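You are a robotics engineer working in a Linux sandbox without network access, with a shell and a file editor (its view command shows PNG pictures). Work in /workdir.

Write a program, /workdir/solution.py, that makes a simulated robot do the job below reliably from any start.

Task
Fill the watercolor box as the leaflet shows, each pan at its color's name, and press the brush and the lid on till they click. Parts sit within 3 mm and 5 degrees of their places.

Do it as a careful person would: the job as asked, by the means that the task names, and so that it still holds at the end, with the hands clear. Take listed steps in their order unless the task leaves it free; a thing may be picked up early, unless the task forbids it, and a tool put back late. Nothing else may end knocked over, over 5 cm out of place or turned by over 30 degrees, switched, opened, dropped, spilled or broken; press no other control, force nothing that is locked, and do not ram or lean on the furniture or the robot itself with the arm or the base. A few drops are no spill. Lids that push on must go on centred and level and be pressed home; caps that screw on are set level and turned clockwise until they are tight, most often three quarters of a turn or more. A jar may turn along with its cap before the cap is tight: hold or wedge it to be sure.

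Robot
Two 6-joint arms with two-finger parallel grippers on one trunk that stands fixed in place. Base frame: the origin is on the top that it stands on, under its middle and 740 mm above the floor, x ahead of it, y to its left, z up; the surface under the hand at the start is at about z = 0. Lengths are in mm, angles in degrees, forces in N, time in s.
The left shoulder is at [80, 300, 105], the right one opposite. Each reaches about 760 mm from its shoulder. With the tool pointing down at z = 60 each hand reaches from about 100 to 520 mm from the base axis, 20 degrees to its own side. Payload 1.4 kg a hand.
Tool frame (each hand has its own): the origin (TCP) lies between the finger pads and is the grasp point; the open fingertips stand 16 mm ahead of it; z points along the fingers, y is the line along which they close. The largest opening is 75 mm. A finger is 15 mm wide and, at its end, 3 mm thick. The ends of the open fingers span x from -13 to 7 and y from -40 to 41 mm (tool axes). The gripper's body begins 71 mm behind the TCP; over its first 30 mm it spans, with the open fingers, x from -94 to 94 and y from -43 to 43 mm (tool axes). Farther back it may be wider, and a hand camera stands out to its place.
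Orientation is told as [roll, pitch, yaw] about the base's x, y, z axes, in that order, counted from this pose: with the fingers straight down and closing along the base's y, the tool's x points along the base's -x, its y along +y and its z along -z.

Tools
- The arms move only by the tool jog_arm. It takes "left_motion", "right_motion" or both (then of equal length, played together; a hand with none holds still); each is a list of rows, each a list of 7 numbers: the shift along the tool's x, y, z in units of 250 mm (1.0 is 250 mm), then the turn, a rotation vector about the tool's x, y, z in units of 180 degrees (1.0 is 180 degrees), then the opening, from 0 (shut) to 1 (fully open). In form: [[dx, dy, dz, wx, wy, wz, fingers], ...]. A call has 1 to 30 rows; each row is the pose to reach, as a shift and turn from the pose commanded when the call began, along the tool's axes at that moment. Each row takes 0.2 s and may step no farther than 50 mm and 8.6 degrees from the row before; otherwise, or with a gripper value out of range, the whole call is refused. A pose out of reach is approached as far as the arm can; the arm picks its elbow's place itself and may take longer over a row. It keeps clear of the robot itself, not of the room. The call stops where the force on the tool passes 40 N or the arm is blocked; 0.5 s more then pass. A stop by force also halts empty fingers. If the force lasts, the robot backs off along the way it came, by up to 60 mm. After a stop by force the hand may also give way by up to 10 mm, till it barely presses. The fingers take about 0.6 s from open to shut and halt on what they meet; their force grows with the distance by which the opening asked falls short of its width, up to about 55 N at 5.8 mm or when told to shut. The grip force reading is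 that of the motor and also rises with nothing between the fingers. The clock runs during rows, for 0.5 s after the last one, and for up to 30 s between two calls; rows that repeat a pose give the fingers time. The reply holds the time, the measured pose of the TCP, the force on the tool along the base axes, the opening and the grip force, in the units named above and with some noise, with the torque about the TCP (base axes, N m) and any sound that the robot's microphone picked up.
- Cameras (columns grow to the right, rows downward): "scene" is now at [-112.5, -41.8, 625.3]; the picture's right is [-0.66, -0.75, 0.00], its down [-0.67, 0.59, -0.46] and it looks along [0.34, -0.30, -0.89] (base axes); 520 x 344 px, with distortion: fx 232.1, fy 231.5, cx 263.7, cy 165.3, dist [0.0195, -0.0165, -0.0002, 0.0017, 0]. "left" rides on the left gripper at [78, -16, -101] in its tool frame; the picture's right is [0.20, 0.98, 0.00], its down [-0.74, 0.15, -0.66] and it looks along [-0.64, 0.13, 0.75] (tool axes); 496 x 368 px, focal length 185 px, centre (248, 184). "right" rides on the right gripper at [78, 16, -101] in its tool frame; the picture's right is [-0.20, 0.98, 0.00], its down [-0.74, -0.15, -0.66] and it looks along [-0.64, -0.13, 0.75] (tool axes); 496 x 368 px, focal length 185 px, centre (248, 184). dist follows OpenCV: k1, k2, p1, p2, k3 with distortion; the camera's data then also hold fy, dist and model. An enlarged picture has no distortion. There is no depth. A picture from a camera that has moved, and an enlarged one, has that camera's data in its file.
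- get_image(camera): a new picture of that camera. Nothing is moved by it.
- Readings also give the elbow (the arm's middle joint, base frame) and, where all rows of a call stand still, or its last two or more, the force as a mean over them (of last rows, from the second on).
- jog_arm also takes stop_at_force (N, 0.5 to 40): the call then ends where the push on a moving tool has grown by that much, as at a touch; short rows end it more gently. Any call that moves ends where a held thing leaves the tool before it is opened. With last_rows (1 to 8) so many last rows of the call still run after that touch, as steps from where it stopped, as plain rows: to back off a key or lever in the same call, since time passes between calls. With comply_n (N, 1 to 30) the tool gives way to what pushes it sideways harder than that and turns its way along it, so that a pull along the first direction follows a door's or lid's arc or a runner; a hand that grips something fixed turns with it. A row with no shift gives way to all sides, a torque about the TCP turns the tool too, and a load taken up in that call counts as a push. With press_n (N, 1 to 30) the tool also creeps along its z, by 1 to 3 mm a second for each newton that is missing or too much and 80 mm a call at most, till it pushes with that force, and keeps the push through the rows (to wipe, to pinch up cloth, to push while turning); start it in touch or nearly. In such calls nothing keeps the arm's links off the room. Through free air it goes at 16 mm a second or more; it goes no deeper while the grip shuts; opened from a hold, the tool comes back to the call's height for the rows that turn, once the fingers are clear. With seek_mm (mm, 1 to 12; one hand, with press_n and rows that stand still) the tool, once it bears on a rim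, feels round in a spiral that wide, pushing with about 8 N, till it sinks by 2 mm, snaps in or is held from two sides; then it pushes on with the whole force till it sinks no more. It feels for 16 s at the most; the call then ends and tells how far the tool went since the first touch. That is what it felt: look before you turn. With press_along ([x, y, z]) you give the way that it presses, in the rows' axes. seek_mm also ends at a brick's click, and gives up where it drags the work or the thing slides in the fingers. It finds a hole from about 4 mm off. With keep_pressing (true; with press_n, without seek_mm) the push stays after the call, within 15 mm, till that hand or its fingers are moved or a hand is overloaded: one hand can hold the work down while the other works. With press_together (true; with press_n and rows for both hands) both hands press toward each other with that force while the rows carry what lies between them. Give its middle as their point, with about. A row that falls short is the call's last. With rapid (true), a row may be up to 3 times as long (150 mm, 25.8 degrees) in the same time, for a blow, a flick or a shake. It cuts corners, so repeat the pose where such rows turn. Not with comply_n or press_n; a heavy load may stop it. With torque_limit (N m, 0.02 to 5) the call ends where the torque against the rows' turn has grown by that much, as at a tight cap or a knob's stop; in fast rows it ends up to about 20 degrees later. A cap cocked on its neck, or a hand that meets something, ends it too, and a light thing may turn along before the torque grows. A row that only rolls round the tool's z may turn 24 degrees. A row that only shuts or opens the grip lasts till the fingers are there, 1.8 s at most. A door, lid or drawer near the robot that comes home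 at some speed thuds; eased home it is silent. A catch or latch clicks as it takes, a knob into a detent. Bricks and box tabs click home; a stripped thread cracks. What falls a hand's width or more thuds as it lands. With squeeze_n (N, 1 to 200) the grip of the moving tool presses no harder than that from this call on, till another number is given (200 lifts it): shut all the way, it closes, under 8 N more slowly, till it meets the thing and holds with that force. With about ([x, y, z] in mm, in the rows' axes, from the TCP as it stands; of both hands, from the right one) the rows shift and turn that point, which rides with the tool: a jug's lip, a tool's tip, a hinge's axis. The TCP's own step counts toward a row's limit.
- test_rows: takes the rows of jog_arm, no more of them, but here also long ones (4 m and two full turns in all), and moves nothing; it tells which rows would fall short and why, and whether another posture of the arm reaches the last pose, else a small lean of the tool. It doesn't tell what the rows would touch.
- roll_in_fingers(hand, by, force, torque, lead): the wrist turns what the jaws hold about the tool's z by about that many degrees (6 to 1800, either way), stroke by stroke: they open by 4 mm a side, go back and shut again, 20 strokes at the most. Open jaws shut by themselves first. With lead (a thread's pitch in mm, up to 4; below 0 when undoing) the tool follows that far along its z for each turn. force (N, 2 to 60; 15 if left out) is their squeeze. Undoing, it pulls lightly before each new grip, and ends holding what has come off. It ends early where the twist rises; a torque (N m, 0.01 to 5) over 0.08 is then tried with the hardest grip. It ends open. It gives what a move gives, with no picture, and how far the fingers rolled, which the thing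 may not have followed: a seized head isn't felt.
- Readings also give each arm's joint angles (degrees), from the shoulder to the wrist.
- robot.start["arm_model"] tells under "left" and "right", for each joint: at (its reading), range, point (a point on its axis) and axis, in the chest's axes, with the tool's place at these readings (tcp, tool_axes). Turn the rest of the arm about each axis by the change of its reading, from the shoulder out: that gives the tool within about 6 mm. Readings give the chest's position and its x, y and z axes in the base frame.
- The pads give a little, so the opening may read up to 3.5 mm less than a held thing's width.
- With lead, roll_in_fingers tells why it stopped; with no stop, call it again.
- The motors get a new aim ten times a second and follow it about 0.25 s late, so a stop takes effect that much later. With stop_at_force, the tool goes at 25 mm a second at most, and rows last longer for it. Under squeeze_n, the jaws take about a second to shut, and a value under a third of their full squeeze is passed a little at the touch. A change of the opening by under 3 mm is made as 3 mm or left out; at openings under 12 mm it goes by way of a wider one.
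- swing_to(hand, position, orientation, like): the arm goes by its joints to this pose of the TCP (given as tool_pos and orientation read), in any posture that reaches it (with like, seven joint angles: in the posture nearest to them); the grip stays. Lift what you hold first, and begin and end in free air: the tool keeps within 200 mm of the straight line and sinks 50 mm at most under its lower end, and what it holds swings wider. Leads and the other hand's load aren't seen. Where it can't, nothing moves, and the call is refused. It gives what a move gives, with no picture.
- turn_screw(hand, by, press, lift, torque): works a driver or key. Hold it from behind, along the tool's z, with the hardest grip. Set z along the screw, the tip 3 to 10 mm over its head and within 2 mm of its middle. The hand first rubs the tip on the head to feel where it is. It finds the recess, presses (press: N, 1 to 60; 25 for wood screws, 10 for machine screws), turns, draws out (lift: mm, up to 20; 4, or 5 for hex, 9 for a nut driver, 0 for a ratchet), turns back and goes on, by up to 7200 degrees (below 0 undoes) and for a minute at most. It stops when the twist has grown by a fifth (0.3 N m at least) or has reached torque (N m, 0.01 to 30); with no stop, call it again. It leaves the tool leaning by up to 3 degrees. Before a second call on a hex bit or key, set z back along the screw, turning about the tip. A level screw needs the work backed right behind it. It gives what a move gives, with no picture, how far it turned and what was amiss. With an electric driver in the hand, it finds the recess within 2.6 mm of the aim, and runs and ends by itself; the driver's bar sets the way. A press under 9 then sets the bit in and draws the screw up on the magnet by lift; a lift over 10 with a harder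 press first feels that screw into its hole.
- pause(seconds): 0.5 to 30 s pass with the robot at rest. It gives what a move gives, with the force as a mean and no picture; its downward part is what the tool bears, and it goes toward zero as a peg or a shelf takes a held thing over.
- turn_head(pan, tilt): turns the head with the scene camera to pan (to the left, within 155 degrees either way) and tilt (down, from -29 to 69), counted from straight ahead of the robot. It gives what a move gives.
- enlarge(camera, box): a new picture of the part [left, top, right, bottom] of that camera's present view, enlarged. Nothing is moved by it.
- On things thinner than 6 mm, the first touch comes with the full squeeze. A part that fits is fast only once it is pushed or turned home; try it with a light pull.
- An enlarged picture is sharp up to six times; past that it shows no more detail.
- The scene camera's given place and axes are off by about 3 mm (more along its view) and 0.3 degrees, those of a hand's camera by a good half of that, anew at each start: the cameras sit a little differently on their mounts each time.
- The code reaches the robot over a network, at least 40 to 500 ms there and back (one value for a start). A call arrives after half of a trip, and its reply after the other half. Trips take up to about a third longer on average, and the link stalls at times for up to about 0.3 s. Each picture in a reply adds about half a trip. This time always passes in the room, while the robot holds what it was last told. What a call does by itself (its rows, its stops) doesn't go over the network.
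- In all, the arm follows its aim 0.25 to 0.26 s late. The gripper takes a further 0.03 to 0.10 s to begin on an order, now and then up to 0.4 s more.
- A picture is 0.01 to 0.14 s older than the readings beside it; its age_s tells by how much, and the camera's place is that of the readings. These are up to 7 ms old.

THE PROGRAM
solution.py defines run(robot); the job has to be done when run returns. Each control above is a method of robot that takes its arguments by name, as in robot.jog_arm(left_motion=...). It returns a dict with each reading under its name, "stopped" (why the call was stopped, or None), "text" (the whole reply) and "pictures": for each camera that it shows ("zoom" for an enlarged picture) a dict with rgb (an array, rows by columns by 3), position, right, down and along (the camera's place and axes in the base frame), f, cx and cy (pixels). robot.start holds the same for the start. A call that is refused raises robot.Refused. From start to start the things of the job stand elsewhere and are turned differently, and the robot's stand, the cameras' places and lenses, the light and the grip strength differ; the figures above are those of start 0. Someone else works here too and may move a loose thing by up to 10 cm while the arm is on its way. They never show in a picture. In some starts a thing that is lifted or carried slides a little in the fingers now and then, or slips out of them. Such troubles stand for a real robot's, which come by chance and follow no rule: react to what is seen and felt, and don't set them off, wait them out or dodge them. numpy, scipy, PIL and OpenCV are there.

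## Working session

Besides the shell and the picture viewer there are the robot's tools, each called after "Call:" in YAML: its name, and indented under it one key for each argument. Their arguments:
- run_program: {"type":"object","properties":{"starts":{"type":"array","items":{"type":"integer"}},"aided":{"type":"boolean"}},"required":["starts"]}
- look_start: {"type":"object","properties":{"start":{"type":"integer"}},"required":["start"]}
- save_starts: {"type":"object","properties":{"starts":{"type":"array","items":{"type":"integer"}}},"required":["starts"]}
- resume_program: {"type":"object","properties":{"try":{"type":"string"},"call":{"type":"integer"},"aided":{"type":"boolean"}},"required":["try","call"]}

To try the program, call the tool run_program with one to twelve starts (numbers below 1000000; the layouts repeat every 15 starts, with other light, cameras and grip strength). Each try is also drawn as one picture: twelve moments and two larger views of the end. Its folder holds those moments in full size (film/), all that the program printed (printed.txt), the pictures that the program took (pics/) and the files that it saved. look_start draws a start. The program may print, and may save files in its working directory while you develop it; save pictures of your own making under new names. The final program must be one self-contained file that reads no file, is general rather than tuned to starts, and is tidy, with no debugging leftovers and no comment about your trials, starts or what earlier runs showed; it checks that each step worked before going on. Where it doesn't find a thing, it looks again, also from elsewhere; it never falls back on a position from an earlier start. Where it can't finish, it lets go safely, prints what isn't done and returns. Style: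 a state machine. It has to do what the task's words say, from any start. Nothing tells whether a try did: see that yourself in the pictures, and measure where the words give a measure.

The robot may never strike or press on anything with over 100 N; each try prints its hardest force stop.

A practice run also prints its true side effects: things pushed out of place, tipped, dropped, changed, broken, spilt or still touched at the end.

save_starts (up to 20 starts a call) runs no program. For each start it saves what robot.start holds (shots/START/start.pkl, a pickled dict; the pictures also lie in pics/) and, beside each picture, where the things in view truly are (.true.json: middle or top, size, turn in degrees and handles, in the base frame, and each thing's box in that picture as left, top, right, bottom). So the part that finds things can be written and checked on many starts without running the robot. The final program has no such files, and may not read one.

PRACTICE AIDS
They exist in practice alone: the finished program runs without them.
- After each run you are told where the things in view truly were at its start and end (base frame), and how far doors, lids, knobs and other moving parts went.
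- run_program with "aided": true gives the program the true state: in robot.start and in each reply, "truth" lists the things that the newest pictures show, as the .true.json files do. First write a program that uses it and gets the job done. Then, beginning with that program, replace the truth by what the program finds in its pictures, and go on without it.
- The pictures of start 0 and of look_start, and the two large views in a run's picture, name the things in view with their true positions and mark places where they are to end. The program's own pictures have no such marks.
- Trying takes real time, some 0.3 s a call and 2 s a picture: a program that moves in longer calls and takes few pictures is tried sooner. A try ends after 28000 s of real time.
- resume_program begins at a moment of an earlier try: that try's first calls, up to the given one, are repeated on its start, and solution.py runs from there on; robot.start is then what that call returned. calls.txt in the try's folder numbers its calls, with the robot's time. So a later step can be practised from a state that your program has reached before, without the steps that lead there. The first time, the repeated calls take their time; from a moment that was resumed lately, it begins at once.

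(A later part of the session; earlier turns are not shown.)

Call:
run_program:
  starts: [0,3,5,8,9,11,12,13,14,1,2,7]
  aided: true

```text
start 0: the program ran to its end; ended at 689 s after 342 calls; force stops 0; side effects: none; picture: runs/019_start0/film.png
truly, at the start (base frame, mm): watercolor tray middle [293.0, -309.0, 14.0], turned -90.0 degrees; yellow paint pan middle [185.0, 10.0, 7.0], turned -116.0 degrees; orange paint pan middle [109.0, -27.0, 7.0], turned -58.0 degrees; red paint pan middle [260.0, -6.0, 7.0], turned 47.0 degrees; pink paint pan middle [267.0, 71.0, 7.0], turned 133.0 degrees; purple paint pan middle [109.0, 43.0, 7.0], turned 160.0 degrees; blue paint pan middle [439.0, -116.0, 7.0], turned -81.0 degrees; teal paint pan middle [318.0, -84.0, 7.0], turned -160.0 degrees; green paint pan middle [189.0, -204.0, 7.0], turned 171.0 degrees; brown paint pan middle [224.0, -95.0, 7.0], turned 74.0 degrees; black paint pan middle [372.0, -134.0, 7.0], turned -128.0 degrees; amber vial middle [147.0, -271.0, 15.0], turned 74.0 degrees; steel water cup middle [432.0, -270.0, 14.0], turned -76.0 degrees; square mixing dish middle [419.0, 50.0, 9.0], turned -57.0 degrees; travel brush middle [430.0, -419.0, 17.0], turned -75.0 degrees; clear lid middle [208.0, -689.0, 30.0], turned 37.0 degrees
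truly, at the end (base frame, mm): watercolor tray middle [293.0, -309.0, 14.0], turned -90.0 degrees; yellow paint pan middle [323.0, -207.0, 15.0], turned 90.0 degrees; orange paint pan middle [323.0, -236.0, 15.0], turned -90.0 degrees; red paint pan middle [324.0, -264.0, 15.0], turned 90.0 degrees; pink paint pan middle [324.0, -294.0, 15.0], turned 90.0 degrees; purple paint pan middle [323.0, -323.0, 15.0], turned 90.0 degrees; blue paint pan middle [261.0, -207.0, 15.0], turned 90.0 degrees; teal paint pan middle [262.0, -236.0, 15.0], turned 90.0 degrees; green paint pan middle [262.0, -265.0, 15.0], turned -90.0 degrees; brown paint pan middle [262.0, -294.0, 15.0], turned -90.0 degrees; black paint pan middle [262.0, -323.0, 15.0], turned 90.0 degrees; amber vial middle [147.0, -271.0, 15.0], turned 74.0 degrees; steel water cup middle [324.0, -408.0, 22.0], turned -105.0 degrees; square mixing dish middle [263.0, -405.0, 17.0], turned -90.0 degrees; travel brush middle [430.0, -419.0, 17.0], turned -75.0 degrees; clear lid middle [208.0, -689.0, 30.0], turned 37.0 degrees
vial: no hand gets at it
vial: no hand gets at it
vial: no hand gets at it
vial: no hand gets at it
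vial: no hand gets at it
vial: no hand gets at it
brush: no hand gets at it
brush: no hand gets at it
brush: no hand gets at it
brush: no hand gets at it
brush: no hand gets at it
brush: no hand gets at it
Not done: vial, brush, lid
real 1910 sim 689

start 3: the simulator could not run this start; take another

start 5: the program ran to its end; ended at 745 s after 493 calls; force stops 3, the hardest at 47 N; side effects: none; picture: runs/019_start5/film.png
truly, at the start (base frame, mm): watercolor tray middle [211.0, 64.0, 14.0], turned -158.0 degrees; yellow paint pan middle [339.0, 223.0, 7.0], turned -7.0 degrees; orange paint pan middle [218.0, 371.0, 7.0], turned 156.0 degrees; red paint pan middle [308.0, 387.0, 7.0], turned 105.0 degrees; pink paint pan middle [261.0, 457.0, 7.0], turned 29.0 degrees; blue paint pan middle [316.0, 323.0, 7.0], turned -86.0 degrees; teal paint pan middle [423.0, 301.0, 7.0], turned 67.0 degrees; green paint pan middle [270.0, 261.0, 7.0], turned -51.0 degrees; brown paint pan middle [127.0, 225.0, 7.0], turned -71.0 degrees; black paint pan middle [413.0, 368.0, 7.0], turned -86.0 degrees; amber vial middle [468.0, 375.0, 15.0], turned 102.0 degrees; steel water cup middle [377.0, 487.0, 14.0], turned 119.0 degrees; square mixing dish middle [437.0, 168.0, 9.0], turned -157.0 degrees; travel brush middle [449.0, 35.0, 17.0], turned -92.0 degrees; clear lid middle [255.0, -251.0, 30.0], turned 86.0 degrees; wine can middle [510.0, -475.0, 48.0], turned 90.0 degrees
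truly, at the end (base frame, mm): watercolor tray middle [214.0, 64.0, 14.0], turned -158.0 degrees; yellow paint pan middle [319.0, 73.0, 15.0], turned -158.0 degrees; orange paint pan middle [292.0, 62.0, 15.0], turned 22.0 degrees; red paint pan middle [266.0, 51.0, 15.0], turned 22.0 degrees; pink paint pan middle [238.0, 41.0, 15.0], turned -158.0 degrees; blue paint pan middle [296.0, 131.0, 15.0], turned 22.0 degrees; teal paint pan middle [270.0, 120.0, 15.0], turned 22.0 degrees; green paint pan middle [243.0, 109.0, 15.0], turned 22.0 degrees; brown paint pan middle [127.0, 225.0, 7.0], turned -71.0 degrees; black paint pan middle [189.0, 87.0, 15.0], turned 22.0 degrees; amber vial middle [177.0, 12.0, 23.0], turned 33.0 degrees; steel water cup middle [133.0, -2.0, 22.0], turned 171.0 degrees; square mixing dish middle [113.0, 56.0, 17.0], turned -68.0 degrees; travel brush middle [282.0, 91.0, 28.0], turned 22.0 degrees; clear lid middle [255.0, -251.0, 30.0], turned 86.0 degrees; wine can middle [510.0, -475.0, 48.0], turned 90.0 degrees
purple: the fingers did not get down beside it
purple: the fingers did not get down beside it
purple: the fingers did not get down beside it
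purple: the fingers did not get down beside it
purple: the fingers did not get down beside it
purple: the fingers did not get down beside it
brown: no hand gets at it
brown: no hand gets at it
brown: no hand gets at it
brown: no hand gets at it
brown: no hand gets at it
brown: no hand gets at it
brush: it does not click into its clips
Not done: purple, brown, brush, lid
real 2156 sim 744

start 8: the simulator could not run this start; take another

start 9: the program ran to its end; ended at 863 s after 509 calls; force stops 0; side effects: none; picture: runs/019_start9/film.png
truly, at the start (base frame, mm): watercolor tray middle [210.0, -241.0, 14.0], turned -88.0 degrees; yellow paint pan middle [244.0, 15.0, 7.0], turned -124.0 degrees; orange paint pan middle [169.0, 24.0, 7.0], turned -56.0 degrees; red paint pan middle [435.0, 24.0, 7.0], turned -122.0 degrees; pink paint pan middle [249.0, 74.0, 7.0], turned -44.0 degrees; purple paint pan middle [145.0, 89.0, 7.0], turned -150.0 degrees; blue paint pan middle [283.0, -70.0, 7.0], turned -2.0 degrees; teal paint pan middle [351.0, -123.0, 7.0], turned 132.0 degrees; green paint pan middle [215.0, -53.0, 7.0], turned 173.0 degrees; brown paint pan middle [79.0, -165.0, 7.0], turned -25.0 degrees; black paint pan middle [332.0, -41.0, 7.0], turned -67.0 degrees; amber vial middle [353.0, -325.0, 15.0], turned 171.0 degrees; steel water cup middle [43.0, -94.0, 14.0], turned 170.0 degrees; square mixing dish middle [251.0, 169.0, 9.0], turned -1.0 degrees; travel brush middle [398.0, -221.0, 17.0], turned -87.0 degrees; clear lid middle [309.0, -590.0, 30.0], turned 179.0 degrees
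truly, at the end (base frame, mm): watercolor tray middle [210.0, -241.0, 14.0], turned -88.0 degrees; yellow paint pan middle [237.0, -138.0, 15.0], turned -88.0 degrees; orange paint pan middle [238.0, -167.0, 15.0], turned -88.0 degrees; red paint pan middle [239.0, -196.0, 15.0], turned -88.0 degrees; pink paint pan middle [240.0, -225.0, 15.0], turned -88.0 degrees; purple paint pan middle [241.0, -254.0, 15.0], turned 92.0 degrees; blue paint pan middle [175.0, -140.0, 15.0], turned 92.0 degrees; teal paint pan middle [177.0, -169.0, 15.0], turned 91.0 degrees; green paint pan middle [177.0, -198.0, 15.0], turned -88.0 degrees; brown paint pan middle [178.0, -227.0, 15.0], turned -88.0 degrees; black paint pan middle [179.0, -256.0, 15.0], turned 92.0 degrees; amber vial middle [247.0, -292.0, 23.0], turned 160.0 degrees; steel water cup middle [244.0, -339.0, 22.0], turned 67.0 degrees; square mixing dish middle [182.0, -338.0, 17.0], turned 92.0 degrees; travel brush middle [398.0, -221.0, 17.0], turned -87.0 degrees; clear lid middle [309.0, -590.0, 30.0], turned 179.0 degrees
yellow: it is not where it was
yellow: it is nowhere to be seen
black: it is not where it was
brush: no hand gets at it
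brush: no hand gets at it
brush: no hand gets at it
brush: no hand gets at it
brush: no hand gets at it
brush: no hand gets at it
Not done: brush, lid
real 2365 sim 863

start 11: the program ran to its end; ended at 727 s after 503 calls; force stops 2, the hardest at 49 N; side effects: none; picture: runs/019_start11/film.png
truly, at the start (base frame, mm): watercolor tray middle [256.0, -292.0, 14.0], turned -86.0 degrees; yellow paint pan middle [227.0, -57.0, 7.0], turned 153.0 degrees; orange paint pan middle [82.0, -42.0, 7.0], turned 38.0 degrees; red paint pan middle [400.0, 115.0, 7.0], turned -55.0 degrees; pink paint pan middle [256.0, 31.0, 7.0], turned 140.0 degrees; purple paint pan middle [129.0, 75.0, 7.0], turned 88.0 degrees; blue paint pan middle [439.0, -167.0, 7.0], turned -82.0 degrees; teal paint pan middle [377.0, -110.0, 7.0], turned -92.0 degrees; green paint pan middle [315.0, -97.0, 7.0], turned 73.0 degrees; brown paint pan middle [87.0, -144.0, 7.0], turned 121.0 degrees; black paint pan middle [491.0, -84.0, 7.0], turned -80.0 degrees; amber vial middle [173.0, -460.0, 15.0], turned 103.0 degrees; steel water cup middle [390.0, -296.0, 14.0], turned -65.0 degrees; square mixing dish middle [434.0, -13.0, 9.0], turned 170.0 degrees; travel brush middle [399.0, -409.0, 17.0], turned -62.0 degrees; clear lid middle [161.0, -663.0, 30.0], turned -24.0 degrees
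truly, at the end (base frame, mm): watercolor tray middle [256.0, -292.0, 14.0], turned -85.0 degrees; yellow paint pan middle [279.0, -188.0, 15.0], turned 95.0 degrees; orange paint pan middle [281.0, -217.0, 15.0], turned 94.0 degrees; red paint pan middle [283.0, -245.0, 15.0], turned -85.0 degrees; pink paint pan middle [286.0, -274.0, 15.0], turned 95.0 degrees; purple paint pan middle [288.0, -303.0, 15.0], turned -85.0 degrees; blue paint pan middle [217.0, -192.0, 15.0], turned -85.0 degrees; teal paint pan middle [219.0, -221.0, 15.0], turned -86.0 degrees; green paint pan middle [222.0, -251.0, 15.0], turned -84.0 degrees; brown paint pan middle [224.0, -279.0, 15.0], turned 94.0 degrees; black paint pan middle [226.0, -308.0, 15.0], turned 95.0 degrees; amber vial middle [294.0, -348.0, 23.0], turned 166.0 degrees; steel water cup middle [390.0, -296.0, 14.0], turned -65.0 degrees; square mixing dish middle [234.0, -390.0, 17.0], turned -175.0 degrees; travel brush middle [250.0, -223.0, 28.0], turned 95.0 degrees; clear lid middle [161.0, -663.0, 30.0], turned -24.0 degrees
teal: it is not where it was
vial: it does not sit in its place
vial: no hand gets at it
vial: no hand gets at it
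vial: no hand gets at it
vial: no hand gets at it
vial: no hand gets at it
cup: no hand gets at it
cup: no hand gets at it
cup: no hand gets at it
cup: no hand gets at it
cup: no hand gets at it
cup: no hand gets at it
brush: it does not click into its clips
Not done: vial, cup, brush, lid
real 2148 sim 727

start 12: the program did not end by itself; ended at 16407 s after 8934 calls; force stops 0; side effects: wc dish is still touched; picture: runs/019_start12/film.png
truly, at the start (base frame, mm): watercolor tray middle [274.0, -252.0, 14.0], turned -93.0 degrees; yellow paint pan middle [249.0, 75.0, 7.0], turned -119.0 degrees; orange paint pan middle [89.0, 44.0, 7.0], turned 13.0 degrees; red paint pan middle [344.0, 92.0, 7.0], turned -77.0 degrees; pink paint pan middle [210.0, 210.0, 7.0], turned 99.0 degrees; purple paint pan middle [196.0, 117.0, 7.0], turned -15.0 degrees; blue paint pan middle [443.0, -91.0, 7.0], turned -7.0 degrees; teal paint pan middle [282.0, -71.0, 7.0], turned -155.0 degrees; green paint pan middle [369.0, -58.0, 7.0], turned -48.0 degrees; brown paint pan middle [152.0, 8.0, 7.0], turned 172.0 degrees; black paint pan middle [301.0, 10.0, 7.0], turned 116.0 degrees; amber vial middle [456.0, -342.0, 15.0], turned -127.0 degrees; steel water cup middle [411.0, -183.0, 14.0], turned 24.0 degrees; square mixing dish middle [443.0, 195.0, 9.0], turned -9.0 degrees; travel brush middle [388.0, -330.0, 17.0], turned -90.0 degrees; clear lid middle [261.0, -568.0, 30.0], turned 177.0 degrees
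truly, at the end (base frame, mm): watercolor tray middle [274.0, -252.0, 14.0], turned -93.0 degrees; yellow paint pan middle [311.0, -151.0, 15.0], turned -93.0 degrees; orange paint pan middle [309.0, -180.0, 15.0], turned -93.0 degrees; red paint pan middle [307.0, -209.0, 15.0], turned 88.0 degrees; pink paint pan middle [306.0, -238.0, 15.0], turned -93.0 degrees; purple paint pan middle [304.0, -267.0, 15.0], turned 87.0 degrees; blue paint pan middle [248.0, -149.0, 15.0], turned 87.0 degrees; teal paint pan middle [247.0, -178.0, 15.0], turned 87.0 degrees; green paint pan middle [245.0, -206.0, 15.0], turned -93.0 degrees; brown paint pan middle [244.0, -235.0, 15.0], turned 87.0 degrees; black paint pan middle [243.0, -264.0, 15.0], turned -93.0 degrees; amber vial middle [312.0, -310.0, 23.0], turned -67.0 degrees; steel water cup middle [411.0, -183.0, 14.0], turned 24.0 degrees; square mixing dish middle [275.0, 7.0, 9.0], turned 60.0 degrees; travel brush middle [388.0, -330.0, 17.0], turned -90.0 degrees; clear lid middle [261.0, -568.0, 30.0], turned 177.0 degrees
red: the tray does not show
vial: it does not sit in its place
vial: it is nowhere to be seen
vial: it is nowhere to be seen
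vial: it is nowhere to be seen
vial: it is nowhere to be seen
vial: it is nowhere to be seen
dish: it is not where it was

start 13: the program ran to its end; ended at 825 s after 473 calls; force stops 0; side effects: none; picture: runs/019_start13/film.png
truly, at the start (base frame, mm): watercolor tray middle [223.0, -343.0, 14.0], turned 99.0 degrees; yellow paint pan middle [285.0, -143.0, 7.0], turned -101.0 degrees; orange paint pan middle [123.0, 8.0, 7.0], turned 72.0 degrees; red paint pan middle [380.0, 98.0, 7.0], turned -22.0 degrees; pink paint pan middle [389.0, 33.0, 7.0], turned 15.0 degrees; purple paint pan middle [270.0, 25.0, 7.0], turned 6.0 degrees; blue paint pan middle [362.0, -78.0, 7.0], turned -109.0 degrees; teal paint pan middle [405.0, -212.0, 7.0], turned 32.0 degrees; green paint pan middle [293.0, -72.0, 7.0], turned 80.0 degrees; brown paint pan middle [218.0, -71.0, 7.0], turned -53.0 degrees; black paint pan middle [435.0, -128.0, 7.0], turned 59.0 degrees; amber vial middle [571.0, -21.0, 15.0], turned 174.0 degrees; steel water cup middle [141.0, -82.0, 14.0], turned -33.0 degrees; square mixing dish middle [514.0, -54.0, 9.0], turned 27.0 degrees; travel brush middle [384.0, -419.0, 17.0], turned -118.0 degrees; clear lid middle [331.0, -677.0, 30.0], turned 178.0 degrees
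truly, at the end (base frame, mm): watercolor tray middle [223.0, -343.0, 14.0], turned 99.0 degrees; yellow paint pan middle [207.0, -448.0, 15.0], turned 99.0 degrees; orange paint pan middle [203.0, -420.0, 15.0], turned 99.0 degrees; red paint pan middle [198.0, -391.0, 15.0], turned -81.0 degrees; pink paint pan middle [194.0, -362.0, 15.0], turned 99.0 degrees; purple paint pan middle [190.0, -333.0, 15.0], turned -81.0 degrees; blue paint pan middle [268.0, -438.0, 15.0], turned 99.0 degrees; teal paint pan middle [264.0, -410.0, 15.0], turned 99.0 degrees; green paint pan middle [260.0, -381.0, 15.0], turned -81.0 degrees; brown paint pan middle [256.0, -353.0, 15.0], turned -81.0 degrees; black paint pan middle [251.0, -324.0, 15.0], turned 99.0 degrees; amber vial middle [180.0, -295.0, 23.0], turned 93.0 degrees; steel water cup middle [177.0, -250.0, 22.0], turned -25.0 degrees; square mixing dish middle [238.0, -244.0, 17.0], turned -81.0 degrees; travel brush middle [228.0, -375.0, 25.0], turned 99.0 degrees; clear lid middle [331.0, -677.0, 30.0], turned 178.0 degrees
brush: it does not click into its clips
Not done: brush, lid
real 2196 sim 825

start 14: the program ran to its end; ended at 837 s after 500 calls; force stops 0; side effects: none; picture: runs/019_start14/film.png
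truly, at the start (base frame, mm): watercolor tray middle [276.0, -325.0, 14.0], turned -97.0 degrees; yellow paint pan middle [244.0, -25.0, 7.0], turned 89.0 degrees; orange paint pan middle [147.0, -43.0, 7.0], turned 152.0 degrees; red paint pan middle [409.0, 19.0, 7.0], turned 0.0 degrees; pink paint pan middle [357.0, 34.0, 7.0], turned -94.0 degrees; purple paint pan middle [226.0, 53.0, 7.0], turned 133.0 degrees; blue paint pan middle [405.0, -215.0, 7.0], turned 176.0 degrees; teal paint pan middle [306.0, -49.0, 7.0], turned -87.0 degrees; green paint pan middle [297.0, -141.0, 7.0], turned -97.0 degrees; brown paint pan middle [214.0, -144.0, 7.0], turned -172.0 degrees; black paint pan middle [437.0, -122.0, 7.0], turned -104.0 degrees; amber vial middle [440.0, -441.0, 15.0], turned 124.0 degrees; steel water cup middle [128.0, -163.0, 14.0], turned -53.0 degrees; square mixing dish middle [441.0, -52.0, 9.0], turned 68.0 degrees; travel brush middle [406.0, -336.0, 17.0], turned -81.0 degrees; clear lid middle [301.0, -596.0, 30.0], turned -169.0 degrees
truly, at the end (base frame, mm): watercolor tray middle [276.0, -325.0, 14.0], turned -97.0 degrees; yellow paint pan middle [320.0, -228.0, 15.0], turned -97.0 degrees; orange paint pan middle [316.0, -257.0, 15.0], turned 83.0 degrees; red paint pan middle [312.0, -286.0, 15.0], turned -97.0 degrees; pink paint pan middle [308.0, -314.0, 15.0], turned -97.0 degrees; purple paint pan middle [304.0, -343.0, 15.0], turned -98.0 degrees; blue paint pan middle [258.0, -220.0, 15.0], turned 83.0 degrees; teal paint pan middle [254.0, -249.0, 15.0], turned -97.0 degrees; green paint pan middle [250.0, -278.0, 15.0], turned -97.0 degrees; brown paint pan middle [247.0, -307.0, 15.0], turned 83.0 degrees;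 black paint pan middle [243.0, -335.0, 15.0], turned 83.0 degrees; amber vial middle [304.0, -382.0, 23.0], turned 27.0 degrees; steel water cup middle [294.0, -428.0, 23.0], turned -154.0 degrees; square mixing dish middle [234.0, -416.0, 17.0], turned -7.0 degrees; travel brush middle [280.0, -291.0, 22.0], turned -97.0 degrees; clear lid middle [301.0, -596.0, 30.0], turned -169.0 degrees
dish: the right arm was stopped: stopped in row 6 (right hand): the held thing left the tool; the commanded pose is now the measured one
cup: the fingers did not get down beside it
cup: the fingers did not get down beside it
brush: it does not click into its clips
Not done: brush, lid
real 2254 sim 837

start 1: the program ran to its end; ended at 2127 s after 962 calls; force stops 0; side effects: none; picture: runs/019_start1/film.png
truly, at the start (base frame, mm): watercolor tray middle [533.0, 147.0, 14.0], turned -15.0 degrees; yellow paint pan middle [248.0, 9.0, 7.0], turned 32.0 degrees; orange paint pan middle [467.0, -32.0, 7.0], turned 101.0 degrees; red paint pan middle [98.0, 9.0, 7.0], turned 53.0 degrees; pink paint pan middle [295.0, -72.0, 7.0], turned -159.0 degrees; purple paint pan middle [327.0, -157.0, 7.0], turned 27.0 degrees; blue paint pan middle [213.0, 189.0, 7.0], turned 10.0 degrees; teal paint pan middle [263.0, 118.0, 7.0], turned 28.0 degrees; green paint pan middle [298.0, 66.0, 7.0], turned -28.0 degrees; brown paint pan middle [368.0, 61.0, 7.0], turned 154.0 degrees; black paint pan middle [135.0, 199.0, 7.0], turned -26.0 degrees; amber vial middle [526.0, 386.0, 15.0], turned 61.0 degrees; steel water cup middle [292.0, 225.0, 14.0], turned -165.0 degrees; square mixing dish middle [109.0, 130.0, 9.0], turned -3.0 degrees; travel brush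 middle [385.0, 310.0, 17.0], turned 68.0 degrees; clear lid middle [697.0, 395.0, 30.0], turned 143.0 degrees
truly, at the end (base frame, mm): watercolor tray middle [533.0, 147.0, 14.0], turned -15.0 degrees; yellow paint pan middle [248.0, 9.0, 7.0], turned 32.0 degrees; orange paint pan middle [470.0, 196.0, 15.0], turned 165.0 degrees; red paint pan middle [498.0, 189.0, 15.0], turned 165.0 degrees; pink paint pan middle [526.0, 181.0, 15.0], turned 165.0 degrees; purple paint pan middle [554.0, 173.0, 15.0], turned -15.0 degrees; blue paint pan middle [426.0, 144.0, 15.0], turned -15.0 degrees; teal paint pan middle [454.0, 136.0, 15.0], turned 165.0 degrees; green paint pan middle [482.0, 129.0, 15.0], turned -15.0 degrees; brown paint pan middle [510.0, 121.0, 15.0], turned -15.0 degrees; black paint pan middle [538.0, 114.0, 15.0], turned -15.0 degrees; amber vial middle [593.0, 167.0, 23.0], turned 32.0 degrees; steel water cup middle [187.0, 22.0, 14.0], turned 165.0 degrees; square mixing dish middle [617.0, 93.0, 17.0], turned -15.0 degrees; travel brush middle [385.0, 310.0, 17.0], turned 68.0 degrees; clear lid middle [697.0, 395.0, 30.0], turned 143.0 degrees
yellow: it is nowhere to be seen
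yellow: it is nowhere to be seen
yellow: it is nowhere to be seen
yellow: it is nowhere to be seen
yellow: it is nowhere to be seen
yellow: it is nowhere to be seen
red: the fingers did not get down beside it
purple: the fingers do not hold it
cup: the tray does not show
cup: the tray does not show
cup: the tray does not show
cup: the tray does not show
cup: the tray does not show
cup: the tray does not show
brush: no hand gets at it
brush: no hand gets at it
brush: no hand gets at it
brush: no hand gets at it
brush: no hand gets at it
brush: no hand gets at it
Not done: yellow, cup, brush, lid
real 4897 sim 2127

start 2: the program ran to its end; ended at 2093 s after 903 calls; force stops 0; side effects: none; picture: runs/019_start2/film.png
truly, at the start (base frame, mm): watercolor tray middle [485.0, -132.0, 14.0], turned -109.0 degrees; yellow paint pan middle [235.0, -24.0, 7.0], turned -7.0 degrees; orange paint pan middle [328.0, -46.0, 7.0], turned 171.0 degrees; red paint pan middle [123.0, -8.0, 7.0], turned -13.0 degrees; pink paint pan middle [208.0, 88.0, 7.0], turned 2.0 degrees; purple paint pan middle [89.0, -90.0, 7.0], turned -86.0 degrees; blue paint pan middle [436.0, 77.0, 7.0], turned -9.0 degrees; teal paint pan middle [338.0, 113.0, 7.0], turned -14.0 degrees; green paint pan middle [338.0, 41.0, 7.0], turned -179.0 degrees; brown paint pan middle [282.0, -152.0, 7.0], turned -16.0 degrees; black paint pan middle [183.0, -22.0, 7.0], turned -10.0 degrees; amber vial middle [199.0, 209.0, 15.0], turned -163.0 degrees; steel water cup middle [435.0, 134.0, 14.0], turned 83.0 degrees; square mixing dish middle [250.0, 278.0, 9.0], turned 98.0 degrees; travel brush middle [566.0, 114.0, 17.0], turned 23.0 degrees; clear lid middle [796.0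, -121.0, 30.0], turned 50.0 degrees
truly, at the end (base frame, mm): watercolor tray middle [485.0, -132.0, 14.0], turned -109.0 degrees; yellow paint pan middle [235.0, -24.0, 7.0], turned -7.0 degrees; orange paint pan middle [539.0, -73.0, 15.0], turned 71.0 degrees; red paint pan middle [529.0, -101.0, 15.0], turned -109.0 degrees; pink paint pan middle [520.0, -128.0, 15.0], turned -110.0 degrees; purple paint pan middle [510.0, -156.0, 15.0], turned -110.0 degrees; blue paint pan middle [491.0, -26.0, 15.0], turned 71.0 degrees; teal paint pan middle [481.0, -53.0, 15.0], turned -109.0 degrees; green paint pan middle [470.0, -80.0, 15.0], turned -110.0 degrees; brown paint pan middle [461.0, -108.0, 15.0], turned -109.0 degrees; black paint pan middle [451.0, -135.0, 15.0], turned 71.0 degrees; amber vial middle [501.0, -193.0, 23.0], turned 133.0 degrees; steel water cup middle [482.0, -236.0, 22.0], turned 48.0 degrees; square mixing dish middle [425.0, -212.0, 17.0], turned -20.0 degrees; travel brush middle [564.0, 111.0, 17.0], turned 24.0 degrees; clear lid middle [796.0, -121.0, 30.0], turned 50.0 degrees
yellow: it is nowhere to be seen
yellow: it is nowhere to be seen
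yellow: it is nowhere to be seen
yellow: it is nowhere to be seen
yellow: it is nowhere to be seen
yellow: it is nowhere to be seen
brush: the fingers did not get down beside it
brush: the fingers did not get down beside it
brush: the fingers did not get down beside it
brush: the fingers did not get down beside it
brush: the fingers did not get down beside it
brush: the fingers did not get down beside it
Not done: yellow, brush, lid
real 4708 sim 2093

start 7: the program did not end by itself; ended at 39 s after 22 calls; force stops 0; side effects: none; picture: runs/019_start7/film.png
truly, at the start (base frame, mm): watercolor tray middle [523.0, -121.0, 14.0], turned 143.0 degrees; yellow paint pan middle [376.0, 64.0, 7.0], turned 63.0 degrees; orange paint pan middle [234.0, -151.0, 7.0], turned -157.0 degrees; red paint pan middle [167.0, 48.0, 7.0], turned -19.0 degrees; pink paint pan middle [103.0, -20.0, 7.0], turned -11.0 degrees; purple paint pan middle [179.0, -262.0, 7.0], turned -75.0 degrees; blue paint pan middle [347.0, 121.0, 7.0], turned 167.0 degrees; teal paint pan middle [219.0, 57.0, 7.0], turned -28.0 degrees; green paint pan middle [313.0, 46.0, 7.0], turned -6.0 degrees; brown paint pan middle [341.0, -29.0, 7.0], turned 95.0 degrees; black paint pan middle [208.0, -20.0, 7.0], turned -34.0 degrees; amber vial middle [273.0, -14.0, 15.0], turned -178.0 degrees; steel water cup middle [464.0, 87.0, 14.0], turned 91.0 degrees; square mixing dish middle [267.0, 239.0, 9.0], turned -10.0 degrees; travel brush middle [576.0, 102.0, 17.0], turned -30.0 degrees; clear lid middle [776.0, 21.0, 30.0], turned 86.0 degrees
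truly, at the end (base frame, mm): watercolor tray middle [523.0, -121.0, 14.0], turned 143.0 degrees; yellow paint pan middle [376.0, 64.0, 7.0], turned 63.0 degrees; orange paint pan middle [234.0, -151.0, 7.0], turned -157.0 degrees; red paint pan middle [167.0, 48.0, 7.0], turned -19.0 degrees; pink paint pan middle [103.0, -20.0, 7.0], turned -11.0 degrees; purple paint pan middle [179.0, -262.0, 7.0], turned -75.0 degrees; blue paint pan middle [347.0, 121.0, 7.0], turned 167.0 degrees; teal paint pan middle [219.0, 57.0, 7.0], turned -28.0 degrees; green paint pan middle [313.0, 46.0, 7.0], turned -6.0 degrees; brown paint pan middle [341.0, -29.0, 7.0], turned 95.0 degrees; black paint pan middle [208.0, -20.0, 7.0], turned -34.0 degrees; amber vial middle [273.0, -14.0, 15.0], turned -178.0 degrees; steel water cup middle [464.0, 87.0, 14.0], turned 91.0 degrees; square mixing dish middle [267.0, 239.0, 9.0], turned -10.0 degrees; travel brush middle [576.0, 102.0, 17.0], turned -30.0 degrees; clear lid middle [776.0, 21.0, 30.0], turned 86.0 degrees
```

```bash
cd /workdir/runs; ls 019_start12 019_start7 019_start3 2>&1 | head -30; du -sh 019_* | tr '\n' ' '; df -h /workdir | tail -1; tail -5 019_start7/log.txt; cat 019_start7/printed.txt; grep -n "dish" 019_start12/log.txt | head -40 | cut -c1-200
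```

```text
019_start12:
calls.txt
film
film.png
log.txt
pics
printed.txt
solution.py

019_start3:
log.txt
pics
printed.txt
solution.py

019_start7:
calls.txt
film
film.png
log.txt
pics
printed.txt
solution.py
65M	019_start0 187M	019_start1 79M	019_start11 668M	019_start12 78M	019_start13 88M	019_start14 172M	019_start2 18M	019_start3 74M	019_start5 11M	019_start7 9.9M	019_start8 85M	019_start9 /dev/vda        252G  4.8G   77G   6% /
   9     0   search tray:3 oran:3 pink:4 yell:1 red:3 purp:4 teal:2 brow:2 blue:2 gree:2 blac:3 vial:2 dish:3 cup:1 brus:2 lid:3
  10     0   tips left 0.97/1.00/1 [ 2.3 -0.3 -1.6]
  11     0   tips right 0.95/1.00/1 [ 0.7 -0.2  1.9]
  12    30   go left True [  1. -40.  90.  84.   1.   1.]
  13    33   go right True [  2. -40.  90.  84.   1.   1.]
3:   9     0   search tray:6 oran:6 pink:6 yell:6 red:6 purp:6 teal:5 brow:5 blue:7 gree:6 blac:6 vial:8 dish:6 cup:7 brus:7 lid:?.
8:  22    29   search tray:6 oran:6 pink:6 yell:6 red:6 purp:6 teal:5 brow:5 blue:7 gree:6 blac:6 vial:8 dish:6 cup:7 brus:7 lid:?.
11:  33    54   search tray:6 oran:6 pink:6 yell:6 red:6 purp:6 teal:5 brow:5 blue:7 gree:6 blac:6 vial:8 dish:6 cup:7 brus:8 lid:?.
31:  53   180   search tray:6. oran:6. pink:6. yell:6. red:6. purp:6. teal:5. brow:5. blue:7. gree:6. blac:6. vial:8. dish:6. cup:553 brus:8. lid:?.
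33:  55   188   search tray:6. oran:6. pink:6. yell:6. red:6. purp:6. teal:5. brow:5. blue:7. gree:6. blac:6. vial:8. dish:6. cup:602 brus:8. lid:12
411: 404   717   search tray:6 vial:?. dish:6 cup:7 brus:7 lid:12.
414: 415   736   search tray:6 vial:?. dish:6 cup:7 brus:8 lid:12.
418: 419   760   search tray:6. vial:?. dish:6. cup:789 brus:8. lid:8
420: 421   766   search tray:6. vial:?. dish:6. cup:2113 brus:8. lid:8.
425: 424   777   search tray:6. vial:?. dish:1028 cup:533 brus:8. lid:8.
427: 426   782   search tray:6. vial:?. dish:1028. cup:1077 brus:8. lid:8.
429: 428   786   search tray:6. vial:?. dish:1028. cup:573 brus:8. lid:10
431: 430   793   search tray:6. vial:?. dish:1028. cup:573. brus:8. lid:10.
433: 441   801   search tray:6 vial:?. dish:7 cup:6 brus:6 lid:10.
434: 451   819   search tray:6 vial:?. dish:6 cup:7 brus:6 lid:6
435: 461   835   search tray:6 vial:?. dish:6 cup:7 brus:7 lid:6.
440: 470   835   search tray:6 vial:?. dish:6 cup:7 brus:8 lid:6.
443: 481   879   search tray:6 vial:?. dish:6 cup:7 brus:8 lid:6.
447: 485   902   search tray:6. vial:?. dish:6. cup:788 brus:8. lid:7
449: 487   906   search tray:6. vial:?. dish:6. cup:2157 brus:8. lid:7.
454: 490   918   search tray:6. vial:?. dish:6. cup:2535 brus:8. lid:7.
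456: 492   922   search tray:6. vial:?. dish:6. cup:534 brus:8. lid:7.
458: 494   926   search tray:6. vial:?. dish:6. cup:743 brus:8. lid:7.
460: 496   931   search tray:6. vial:?. dish:6. cup:573 brus:8. lid:10
462: 507   938   search tray:6 vial:?. dish:7 cup:6 brus:6 lid:10.
463: 517   967   search tray:6 vial:?. dish:6 cup:7 brus:6 lid:6
464: 527   990   search tray:6 vial:?. dish:6 cup:7 brus:7 lid:6.
469: 536   990   search tray:6 vial:?. dish:6 cup:7 brus:7 lid:6.
472: 547  1038   search tray:6 vial:?. dish:6 cup:7 brus:7 lid:6.
476: 551  1074   search tray:6. vial:?. dish:6. cup:790 brus:7. lid:7
478: 553  1080   search tray:6. vial:?. dish:6. cup:2577 brus:7. lid:7.
483: 556  1092   search tray:6. vial:?. dish:6. cup:2613 brus:7. lid:7.
485: 558  1099   search tray:6. vial:?. dish:6. cup:752 brus:7. lid:7.
487: 560  1106   search tray:6. vial:?. dish:6. cup:782 brus:7. lid:7.
489: 562  1112   search tray:6. vial:?. dish:6. cup:584 brus:7. lid:11
491: 573  1120   search tray:6 vial:?. dish:7 cup:6 brus:6 lid:11.
492: 583  1141   search tray:6 vial:?. dish:6 cup:7 brus:7 lid:6
493: 593  1168   search tray:6 vial:?. dish:6 cup:7 brus:7 lid:6.
498: 602  1168   search tray:6 vial:?. dish:6 cup:7 brus:7 lid:6.
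501: 613  1216   search tray:6 vial:?. dish:6 cup:7 brus:7 lid:6.
```

```bash
cd /workdir/runs; rm -rf 019_start12/pics; tail -32 019_start12/log.txt | cut -c1-190; echo; for s in 3 8; do tail -2 019_start$s/log.txt | cut -c1-150; done; dmesg 2>/dev/null | tail -3; cat /sys/fs/cgroup/memory.events /sys/fs/cgroup/memory.max 2>/dev/null; free -m; echo; sed -n 1,75p 019_start0/log.txt | cut -c1-190
```

```text
8903 16349   go left True [-51.  29.  81.  69.   1. -24.]
8904 16349   load True 0.96/0.81/1 [ 1.1  0.   0.4 -0.  -0.3  0.1] w 43.2
8904 16349   offset [-1.2 -0.3 39.7 -0.1  0.   0. ] F [ 2.2 -2.1  1.1] [-353.7   17.5   31.8]
8905 16351 SET_DOWN dish left
8909 16357   see True 1.00/1.00/2 (280,0,0.0|60) (280,-0,-0.0|60) true [275.0, 7.0, 9.0] yaw 60.0 tilt 0 z [0.0, 18.0]
8909 16357 CHOOSE dish left
8909 16357 PREPARE dish left
8909 16357   plan left cost 5.1 w 44 lean 0 tip [0. 0. 8.] spot (120,0,0.0|120)
8909 16357 REACH dish left
8910 16364   go left True [-51.  29.  81.  69.   1. -23.]
8911 16364   see True 1.00/1.00/2 (280,-0,-0.0|60) (280,-1,-0.1|60) true [275.0, 7.0, 9.0] yaw 60.0 tilt 0 z [0.0, 18.0]
8911 16364 GRASP dish left
8915 16370   load True 0.97/0.82/1 [-0.6  0.1  0.4  0.2  0.   0.2] w 43.2
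8916 16372 CARRY dish left
8917 16376   go left True [ -71.    4.  113.   62.    1. -103.]
8918 16376   load True 0.97/0.82/1 [-0.7  0.1  0.4  0.3  0.2  0.3] w 43.2
8918 16376   offset [ 1.5 -1.5 42.3 -0.3 -0.3 -0.2] F [ 1.7 -3.2  0.6] [-346.3 -142.3   33.8]
8919 16378 SET_DOWN dish left
8923 16383   see True 0.99/1.00/2 (120,0,0.0|120) (120,-1,0.0|120) true [114.0, 5.0, 9.0] yaw 120.0 tilt 0 z [0.0, 18.0]
8923 16383 CHOOSE dish left
8923 16383 PREPARE dish left
8923 16383   plan left cost 5.1 w 44 lean 0 tip [0. 0. 8.] spot (280,0,0.0|60)
8923 16383 REACH dish left
8924 16390   go left True [ -72.    5.  113.   61.    1. -104.]
8925 16390   see True 0.99/1.00/2 (120,-1,0.0|120) (120,-0,0.0|120) true [114.0, 5.0, 9.0] yaw 120.0 tilt 0 z [0.0, 18.0]
8925 16390 GRASP dish left
8929 16397   load True 0.95/0.81/1 [ 0.2  0.1  0.7  0.1 -0.2  0. ] w 43.2
8930 16399 CARRY dish left
8931 16403   go left True [-51.  30.  80.  69.   1. -23.]
8932 16403   load True 0.96/0.81/1 [ 0.2  0.1  0.7  0.1 -0.2  0. ] w 43.2
8932 16403   offset [-1.3 -1.3 41.8 -0.2  0.   0.1] F [-0.7 -0.7 -0.9] [-352.7   17.5   33.8]
8933 16405 SET_DOWN dish left

  76   113 FIND yellow right
  77   120   go right True [ -0. -40.  90.  84.   0.   0.]
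  79   136 REACH orange right
  80   140   go right True [83. 17. 99. 65. -1. -5.]
               total        used        free      shared  buff/cache   available
Mem:            3984         314        3729          13         127        3669
Swap:              0           0           0

   0     0 SURVEY  
   9     0   leaflet (494,-314,-0.1|-90)
   9     0   search tray:?. oran:3 pink:3 yell:3 red:3 purp:3 teal:3 brow:3 blue:4 gree:2 blac:3 vial:2 dish:4 cup:3 brus:3 lid:3
  10     0   tips left 0.95/1.00/1 [-1.2 -0.7  0.4]
  11     0   tips right 0.97/1.00/1 [-0.2 -0.  -2.5]
  12    31   go left True [  1. -40.  90.  84.   1.   1.]
  13    34   go right True [  1. -40.  90.  84.   1.   1.]
  22    34   search tray:2 oran:3 pink:3 yell:3 red:3 purp:3 teal:3 brow:3 blue:4 gree:2 blac:3 vial:2 dish:4 cup:3 brus:2 lid:3.
  22    34   leaflet (494,-314,-0.3|-90)
  22    34 CHOOSE  
  22    34 PREPARE orange 
  22    34   plan right cost 4.3 w 24 lean 0 tip [0.  0.  7.3] spot None
  23    61   go right True [-3.  7. 98. 74. -0. -0.]
  24    61   tray 0.79/0.89/6 [-0.1 -0.1 -0.   0.  -0.  -0. ]
  25    65   go right True [ 13.  -1. 108.  73.   2. -51.]
  26    65   tray 0.78/0.86/6 [-0.8 -0.4  0.1  0.1  0.1  0.1]
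  27    71   go right True [-17.  -2. 108.  73.   2.  58.]
  28    71   tray 0.77/0.66/6 [ 0.7  0.1 -0.1 -0.  -0.  -0.1]
  28    71 PREPARE orange right
  28    71   plan right cost 1.4 w 24 lean 0 tip [0.  0.  7.3] spot None
  28    71 REACH orange right
  29    76   go right True [ 74.   9. 107.  61.   2.  47.]
  30    76   see True 1.00/1.00/2 (110,-29,0.0|121) (109,-29,-0.3|122) true [109.0, -27.0, 7.0] yaw -58.0 tilt 0 z [0.0, 14.0]
  30    76 GRASP orange right
  33    82   load True 0.93/0.74/1 [ 0.1 -1.8  0.8  0.   0.1  0.1] w 23.0
  34    86 CARRY orange right
  35    90   go right True [ 12.  10. 106.  63.   2.  15.]
  36    90   tray 0.78/0.79/1 [-0.2 -0.3  0.   0.1 -0.   0.1]
  37    90   load True 0.87/0.74/1 [ 0.  -1.8  0.8  0.1  0.1  0.1] w 23.0
  37    90   offset [ 1.1  2.4 39.4  0.1  0.2 -0. ] F [-4.3 -1.6 -1. ] [ 1.   2.  39.8]
  38    94 INSERT orange right
  40    96   tray 0.78/0.73/1 [-0.5 -0.1  0.   0.5 -0.1  0.2]
  41    96   load True 0.87/0.75/1 [ 0.  -1.9  0.9  0.   0.2  0.1] w 23.0
  41    96   offset [-0.1 -0.3  7.8 -0.5  0.4  0.1] F [-0.4 -0.8  1. ] [ 0.  -1.   7.8]
  43   102   tray 0.74/0.71/1 [-0.1 -0.  -0.   0.4 -0.1  0.1]
  44   102   load True 0.84/0.74/1 [ 0.  -1.7  0.7  0.2  0.3  0.1] w 23.0
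  44   102   offset [-0.3  0.  -0.5  0.2 -0.2 -0.2] F [2.2 0.1 4.8] [-1.  -1.  -0.2]
  44   102 RELEASE orange right
  46   108 CHECK orange right
  47   108   tray 0.74/0.84/1 [-0.6 -0.2  0.2  0.3  0.   0.2]
  48   108   seated True 0.99/1.00/2 [-0.2 -0.7 -0.4 -0.2  0.1  0.2] [ 0.  -1.  -0.2] true [323.0, -236.0, 15.0] yaw -90.0 tilt 0 z [8.0, 22.0]
  48   108 CHOOSE orange right
  48   108 PREPARE pink right
  48   108   plan right cost 1.7 w 24 lean 0 tip [0.  0.  7.3] spot None
  48   108 REACH pink right
  49   115   go right True [60. 46. 52. 79.  2. 21.]
  50   115   see True 1.00/1.00/2 (268,68,0.0|132) (267,70,0.2|133) true [267.0, 71.0, 7.0] yaw 133.0 tilt 0 z [0.0, 14.0]
  50   115 GRASP pink right
  54   123   load True 0.93/0.72/1 [ 0.  -1.5  0.5  0.   0.2 -0.1] w 23.0
  55   127 CARRY pink right
  56   131   go right True [  2.   9. 107.  63.   2.   5.]
  57   131   tray 0.76/0.73/1 [-0.1 -0.   0.1  0.2 -0.1  0.1]
  58   131   load True 0.87/0.73/1 [-0.  -1.6  0.6  0.   0.3 -0. ] w 23.0
  58   131   offset [-0.7 -0.7 40.4 -0.5  0.   0.1] F [4.8 0.4 0.1] [-1.  -1.  40.8]
  59   136 INSERT pink right
  61   138   tray 0.73/0.66/1 [ 0.5  0.1  0.3  0.5 -0.1  0. ]
  62   138   load True 0.88/0.76/1 [-0.2 -1.6  1.3  1.1  0.4  0.2] w 23.0
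  62   138   offset [-0.7 -0.3  9.5  1.1  0.2  0.3] F [0.4 0.  0.6] [-1.  -1.   8.8]
  64   141   tray 0.72/0.65/1 [ 0.2 -0.4  0.4  0.4 -0.1  0.1]
  65   141   load True 0.95/0.79/1 [-0.4 -1.7  2.1  1.9  0.7  0.3] w 23.0
  65   141   offset [-0.1  1.7  7.7  0.7  0.2  0.3] F [-2.7 -0.3  0. ] [0.  1.  6.8]
  67   184   tray 0.73/0.66/1 [ 0.7 -0.3  0.3  0.4 -0.1 -0.1]
  68   184   load True 0.92/0.74/1 [-0.2 -1.7  0.8  0.   0.8  0.2] w 23.0
  68   184   offset [-0.1 -0.   6.2 -1.7  0.3  0.1] F [-2.   0.6 -0.3] [0.  0.  5.8]
  70   188   tray 0.73/0.68/1 [-0.2  0.   0.6  0.5 -0.2  0.2]
  71   188   load True 0.82/0.77/1 [-0.4 -1.6  1.8  1.7  0.9  0.3] w 23.0
  71   188   offset [ 0.4 -1.3  9.6  1.1  0.1 -0.2] F [ 3.9  0.2 -0.5] [ 0.  -2.   8.8]
  73   192   tray 0.71/0.64/1 [ 0.3  0.2  0.   0.4 -0.1  0.1]
  74   192   load True 0.83/0.76/1 [-0.3 -1.7  1.   0.4  0.9  0.3] w 23.0
  74   192   offset [ 0.1  0.1  0.  -1.  -0.  -0.3] F [-2.2  0.5  3.9] [ 0.   0.  -0.2]
  74   192 RELEASE pink right
  76   198 CHECK pink right
  77   198   tray 0.73/0.76/1 [-0.  -0.2  0.3  0.1 -0.1  0.1]
  78   198   seated True 0.98/1.00/2 [ 0.1 -0.   0.1 -0.5 -0.4 -0.3] [ 0.   0.  -0.2] true [324.0, -294.0, 15.0] yaw 90.0 tilt 0 z [8.0, 22.0]
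  78   198 CHOOSE pink right
```

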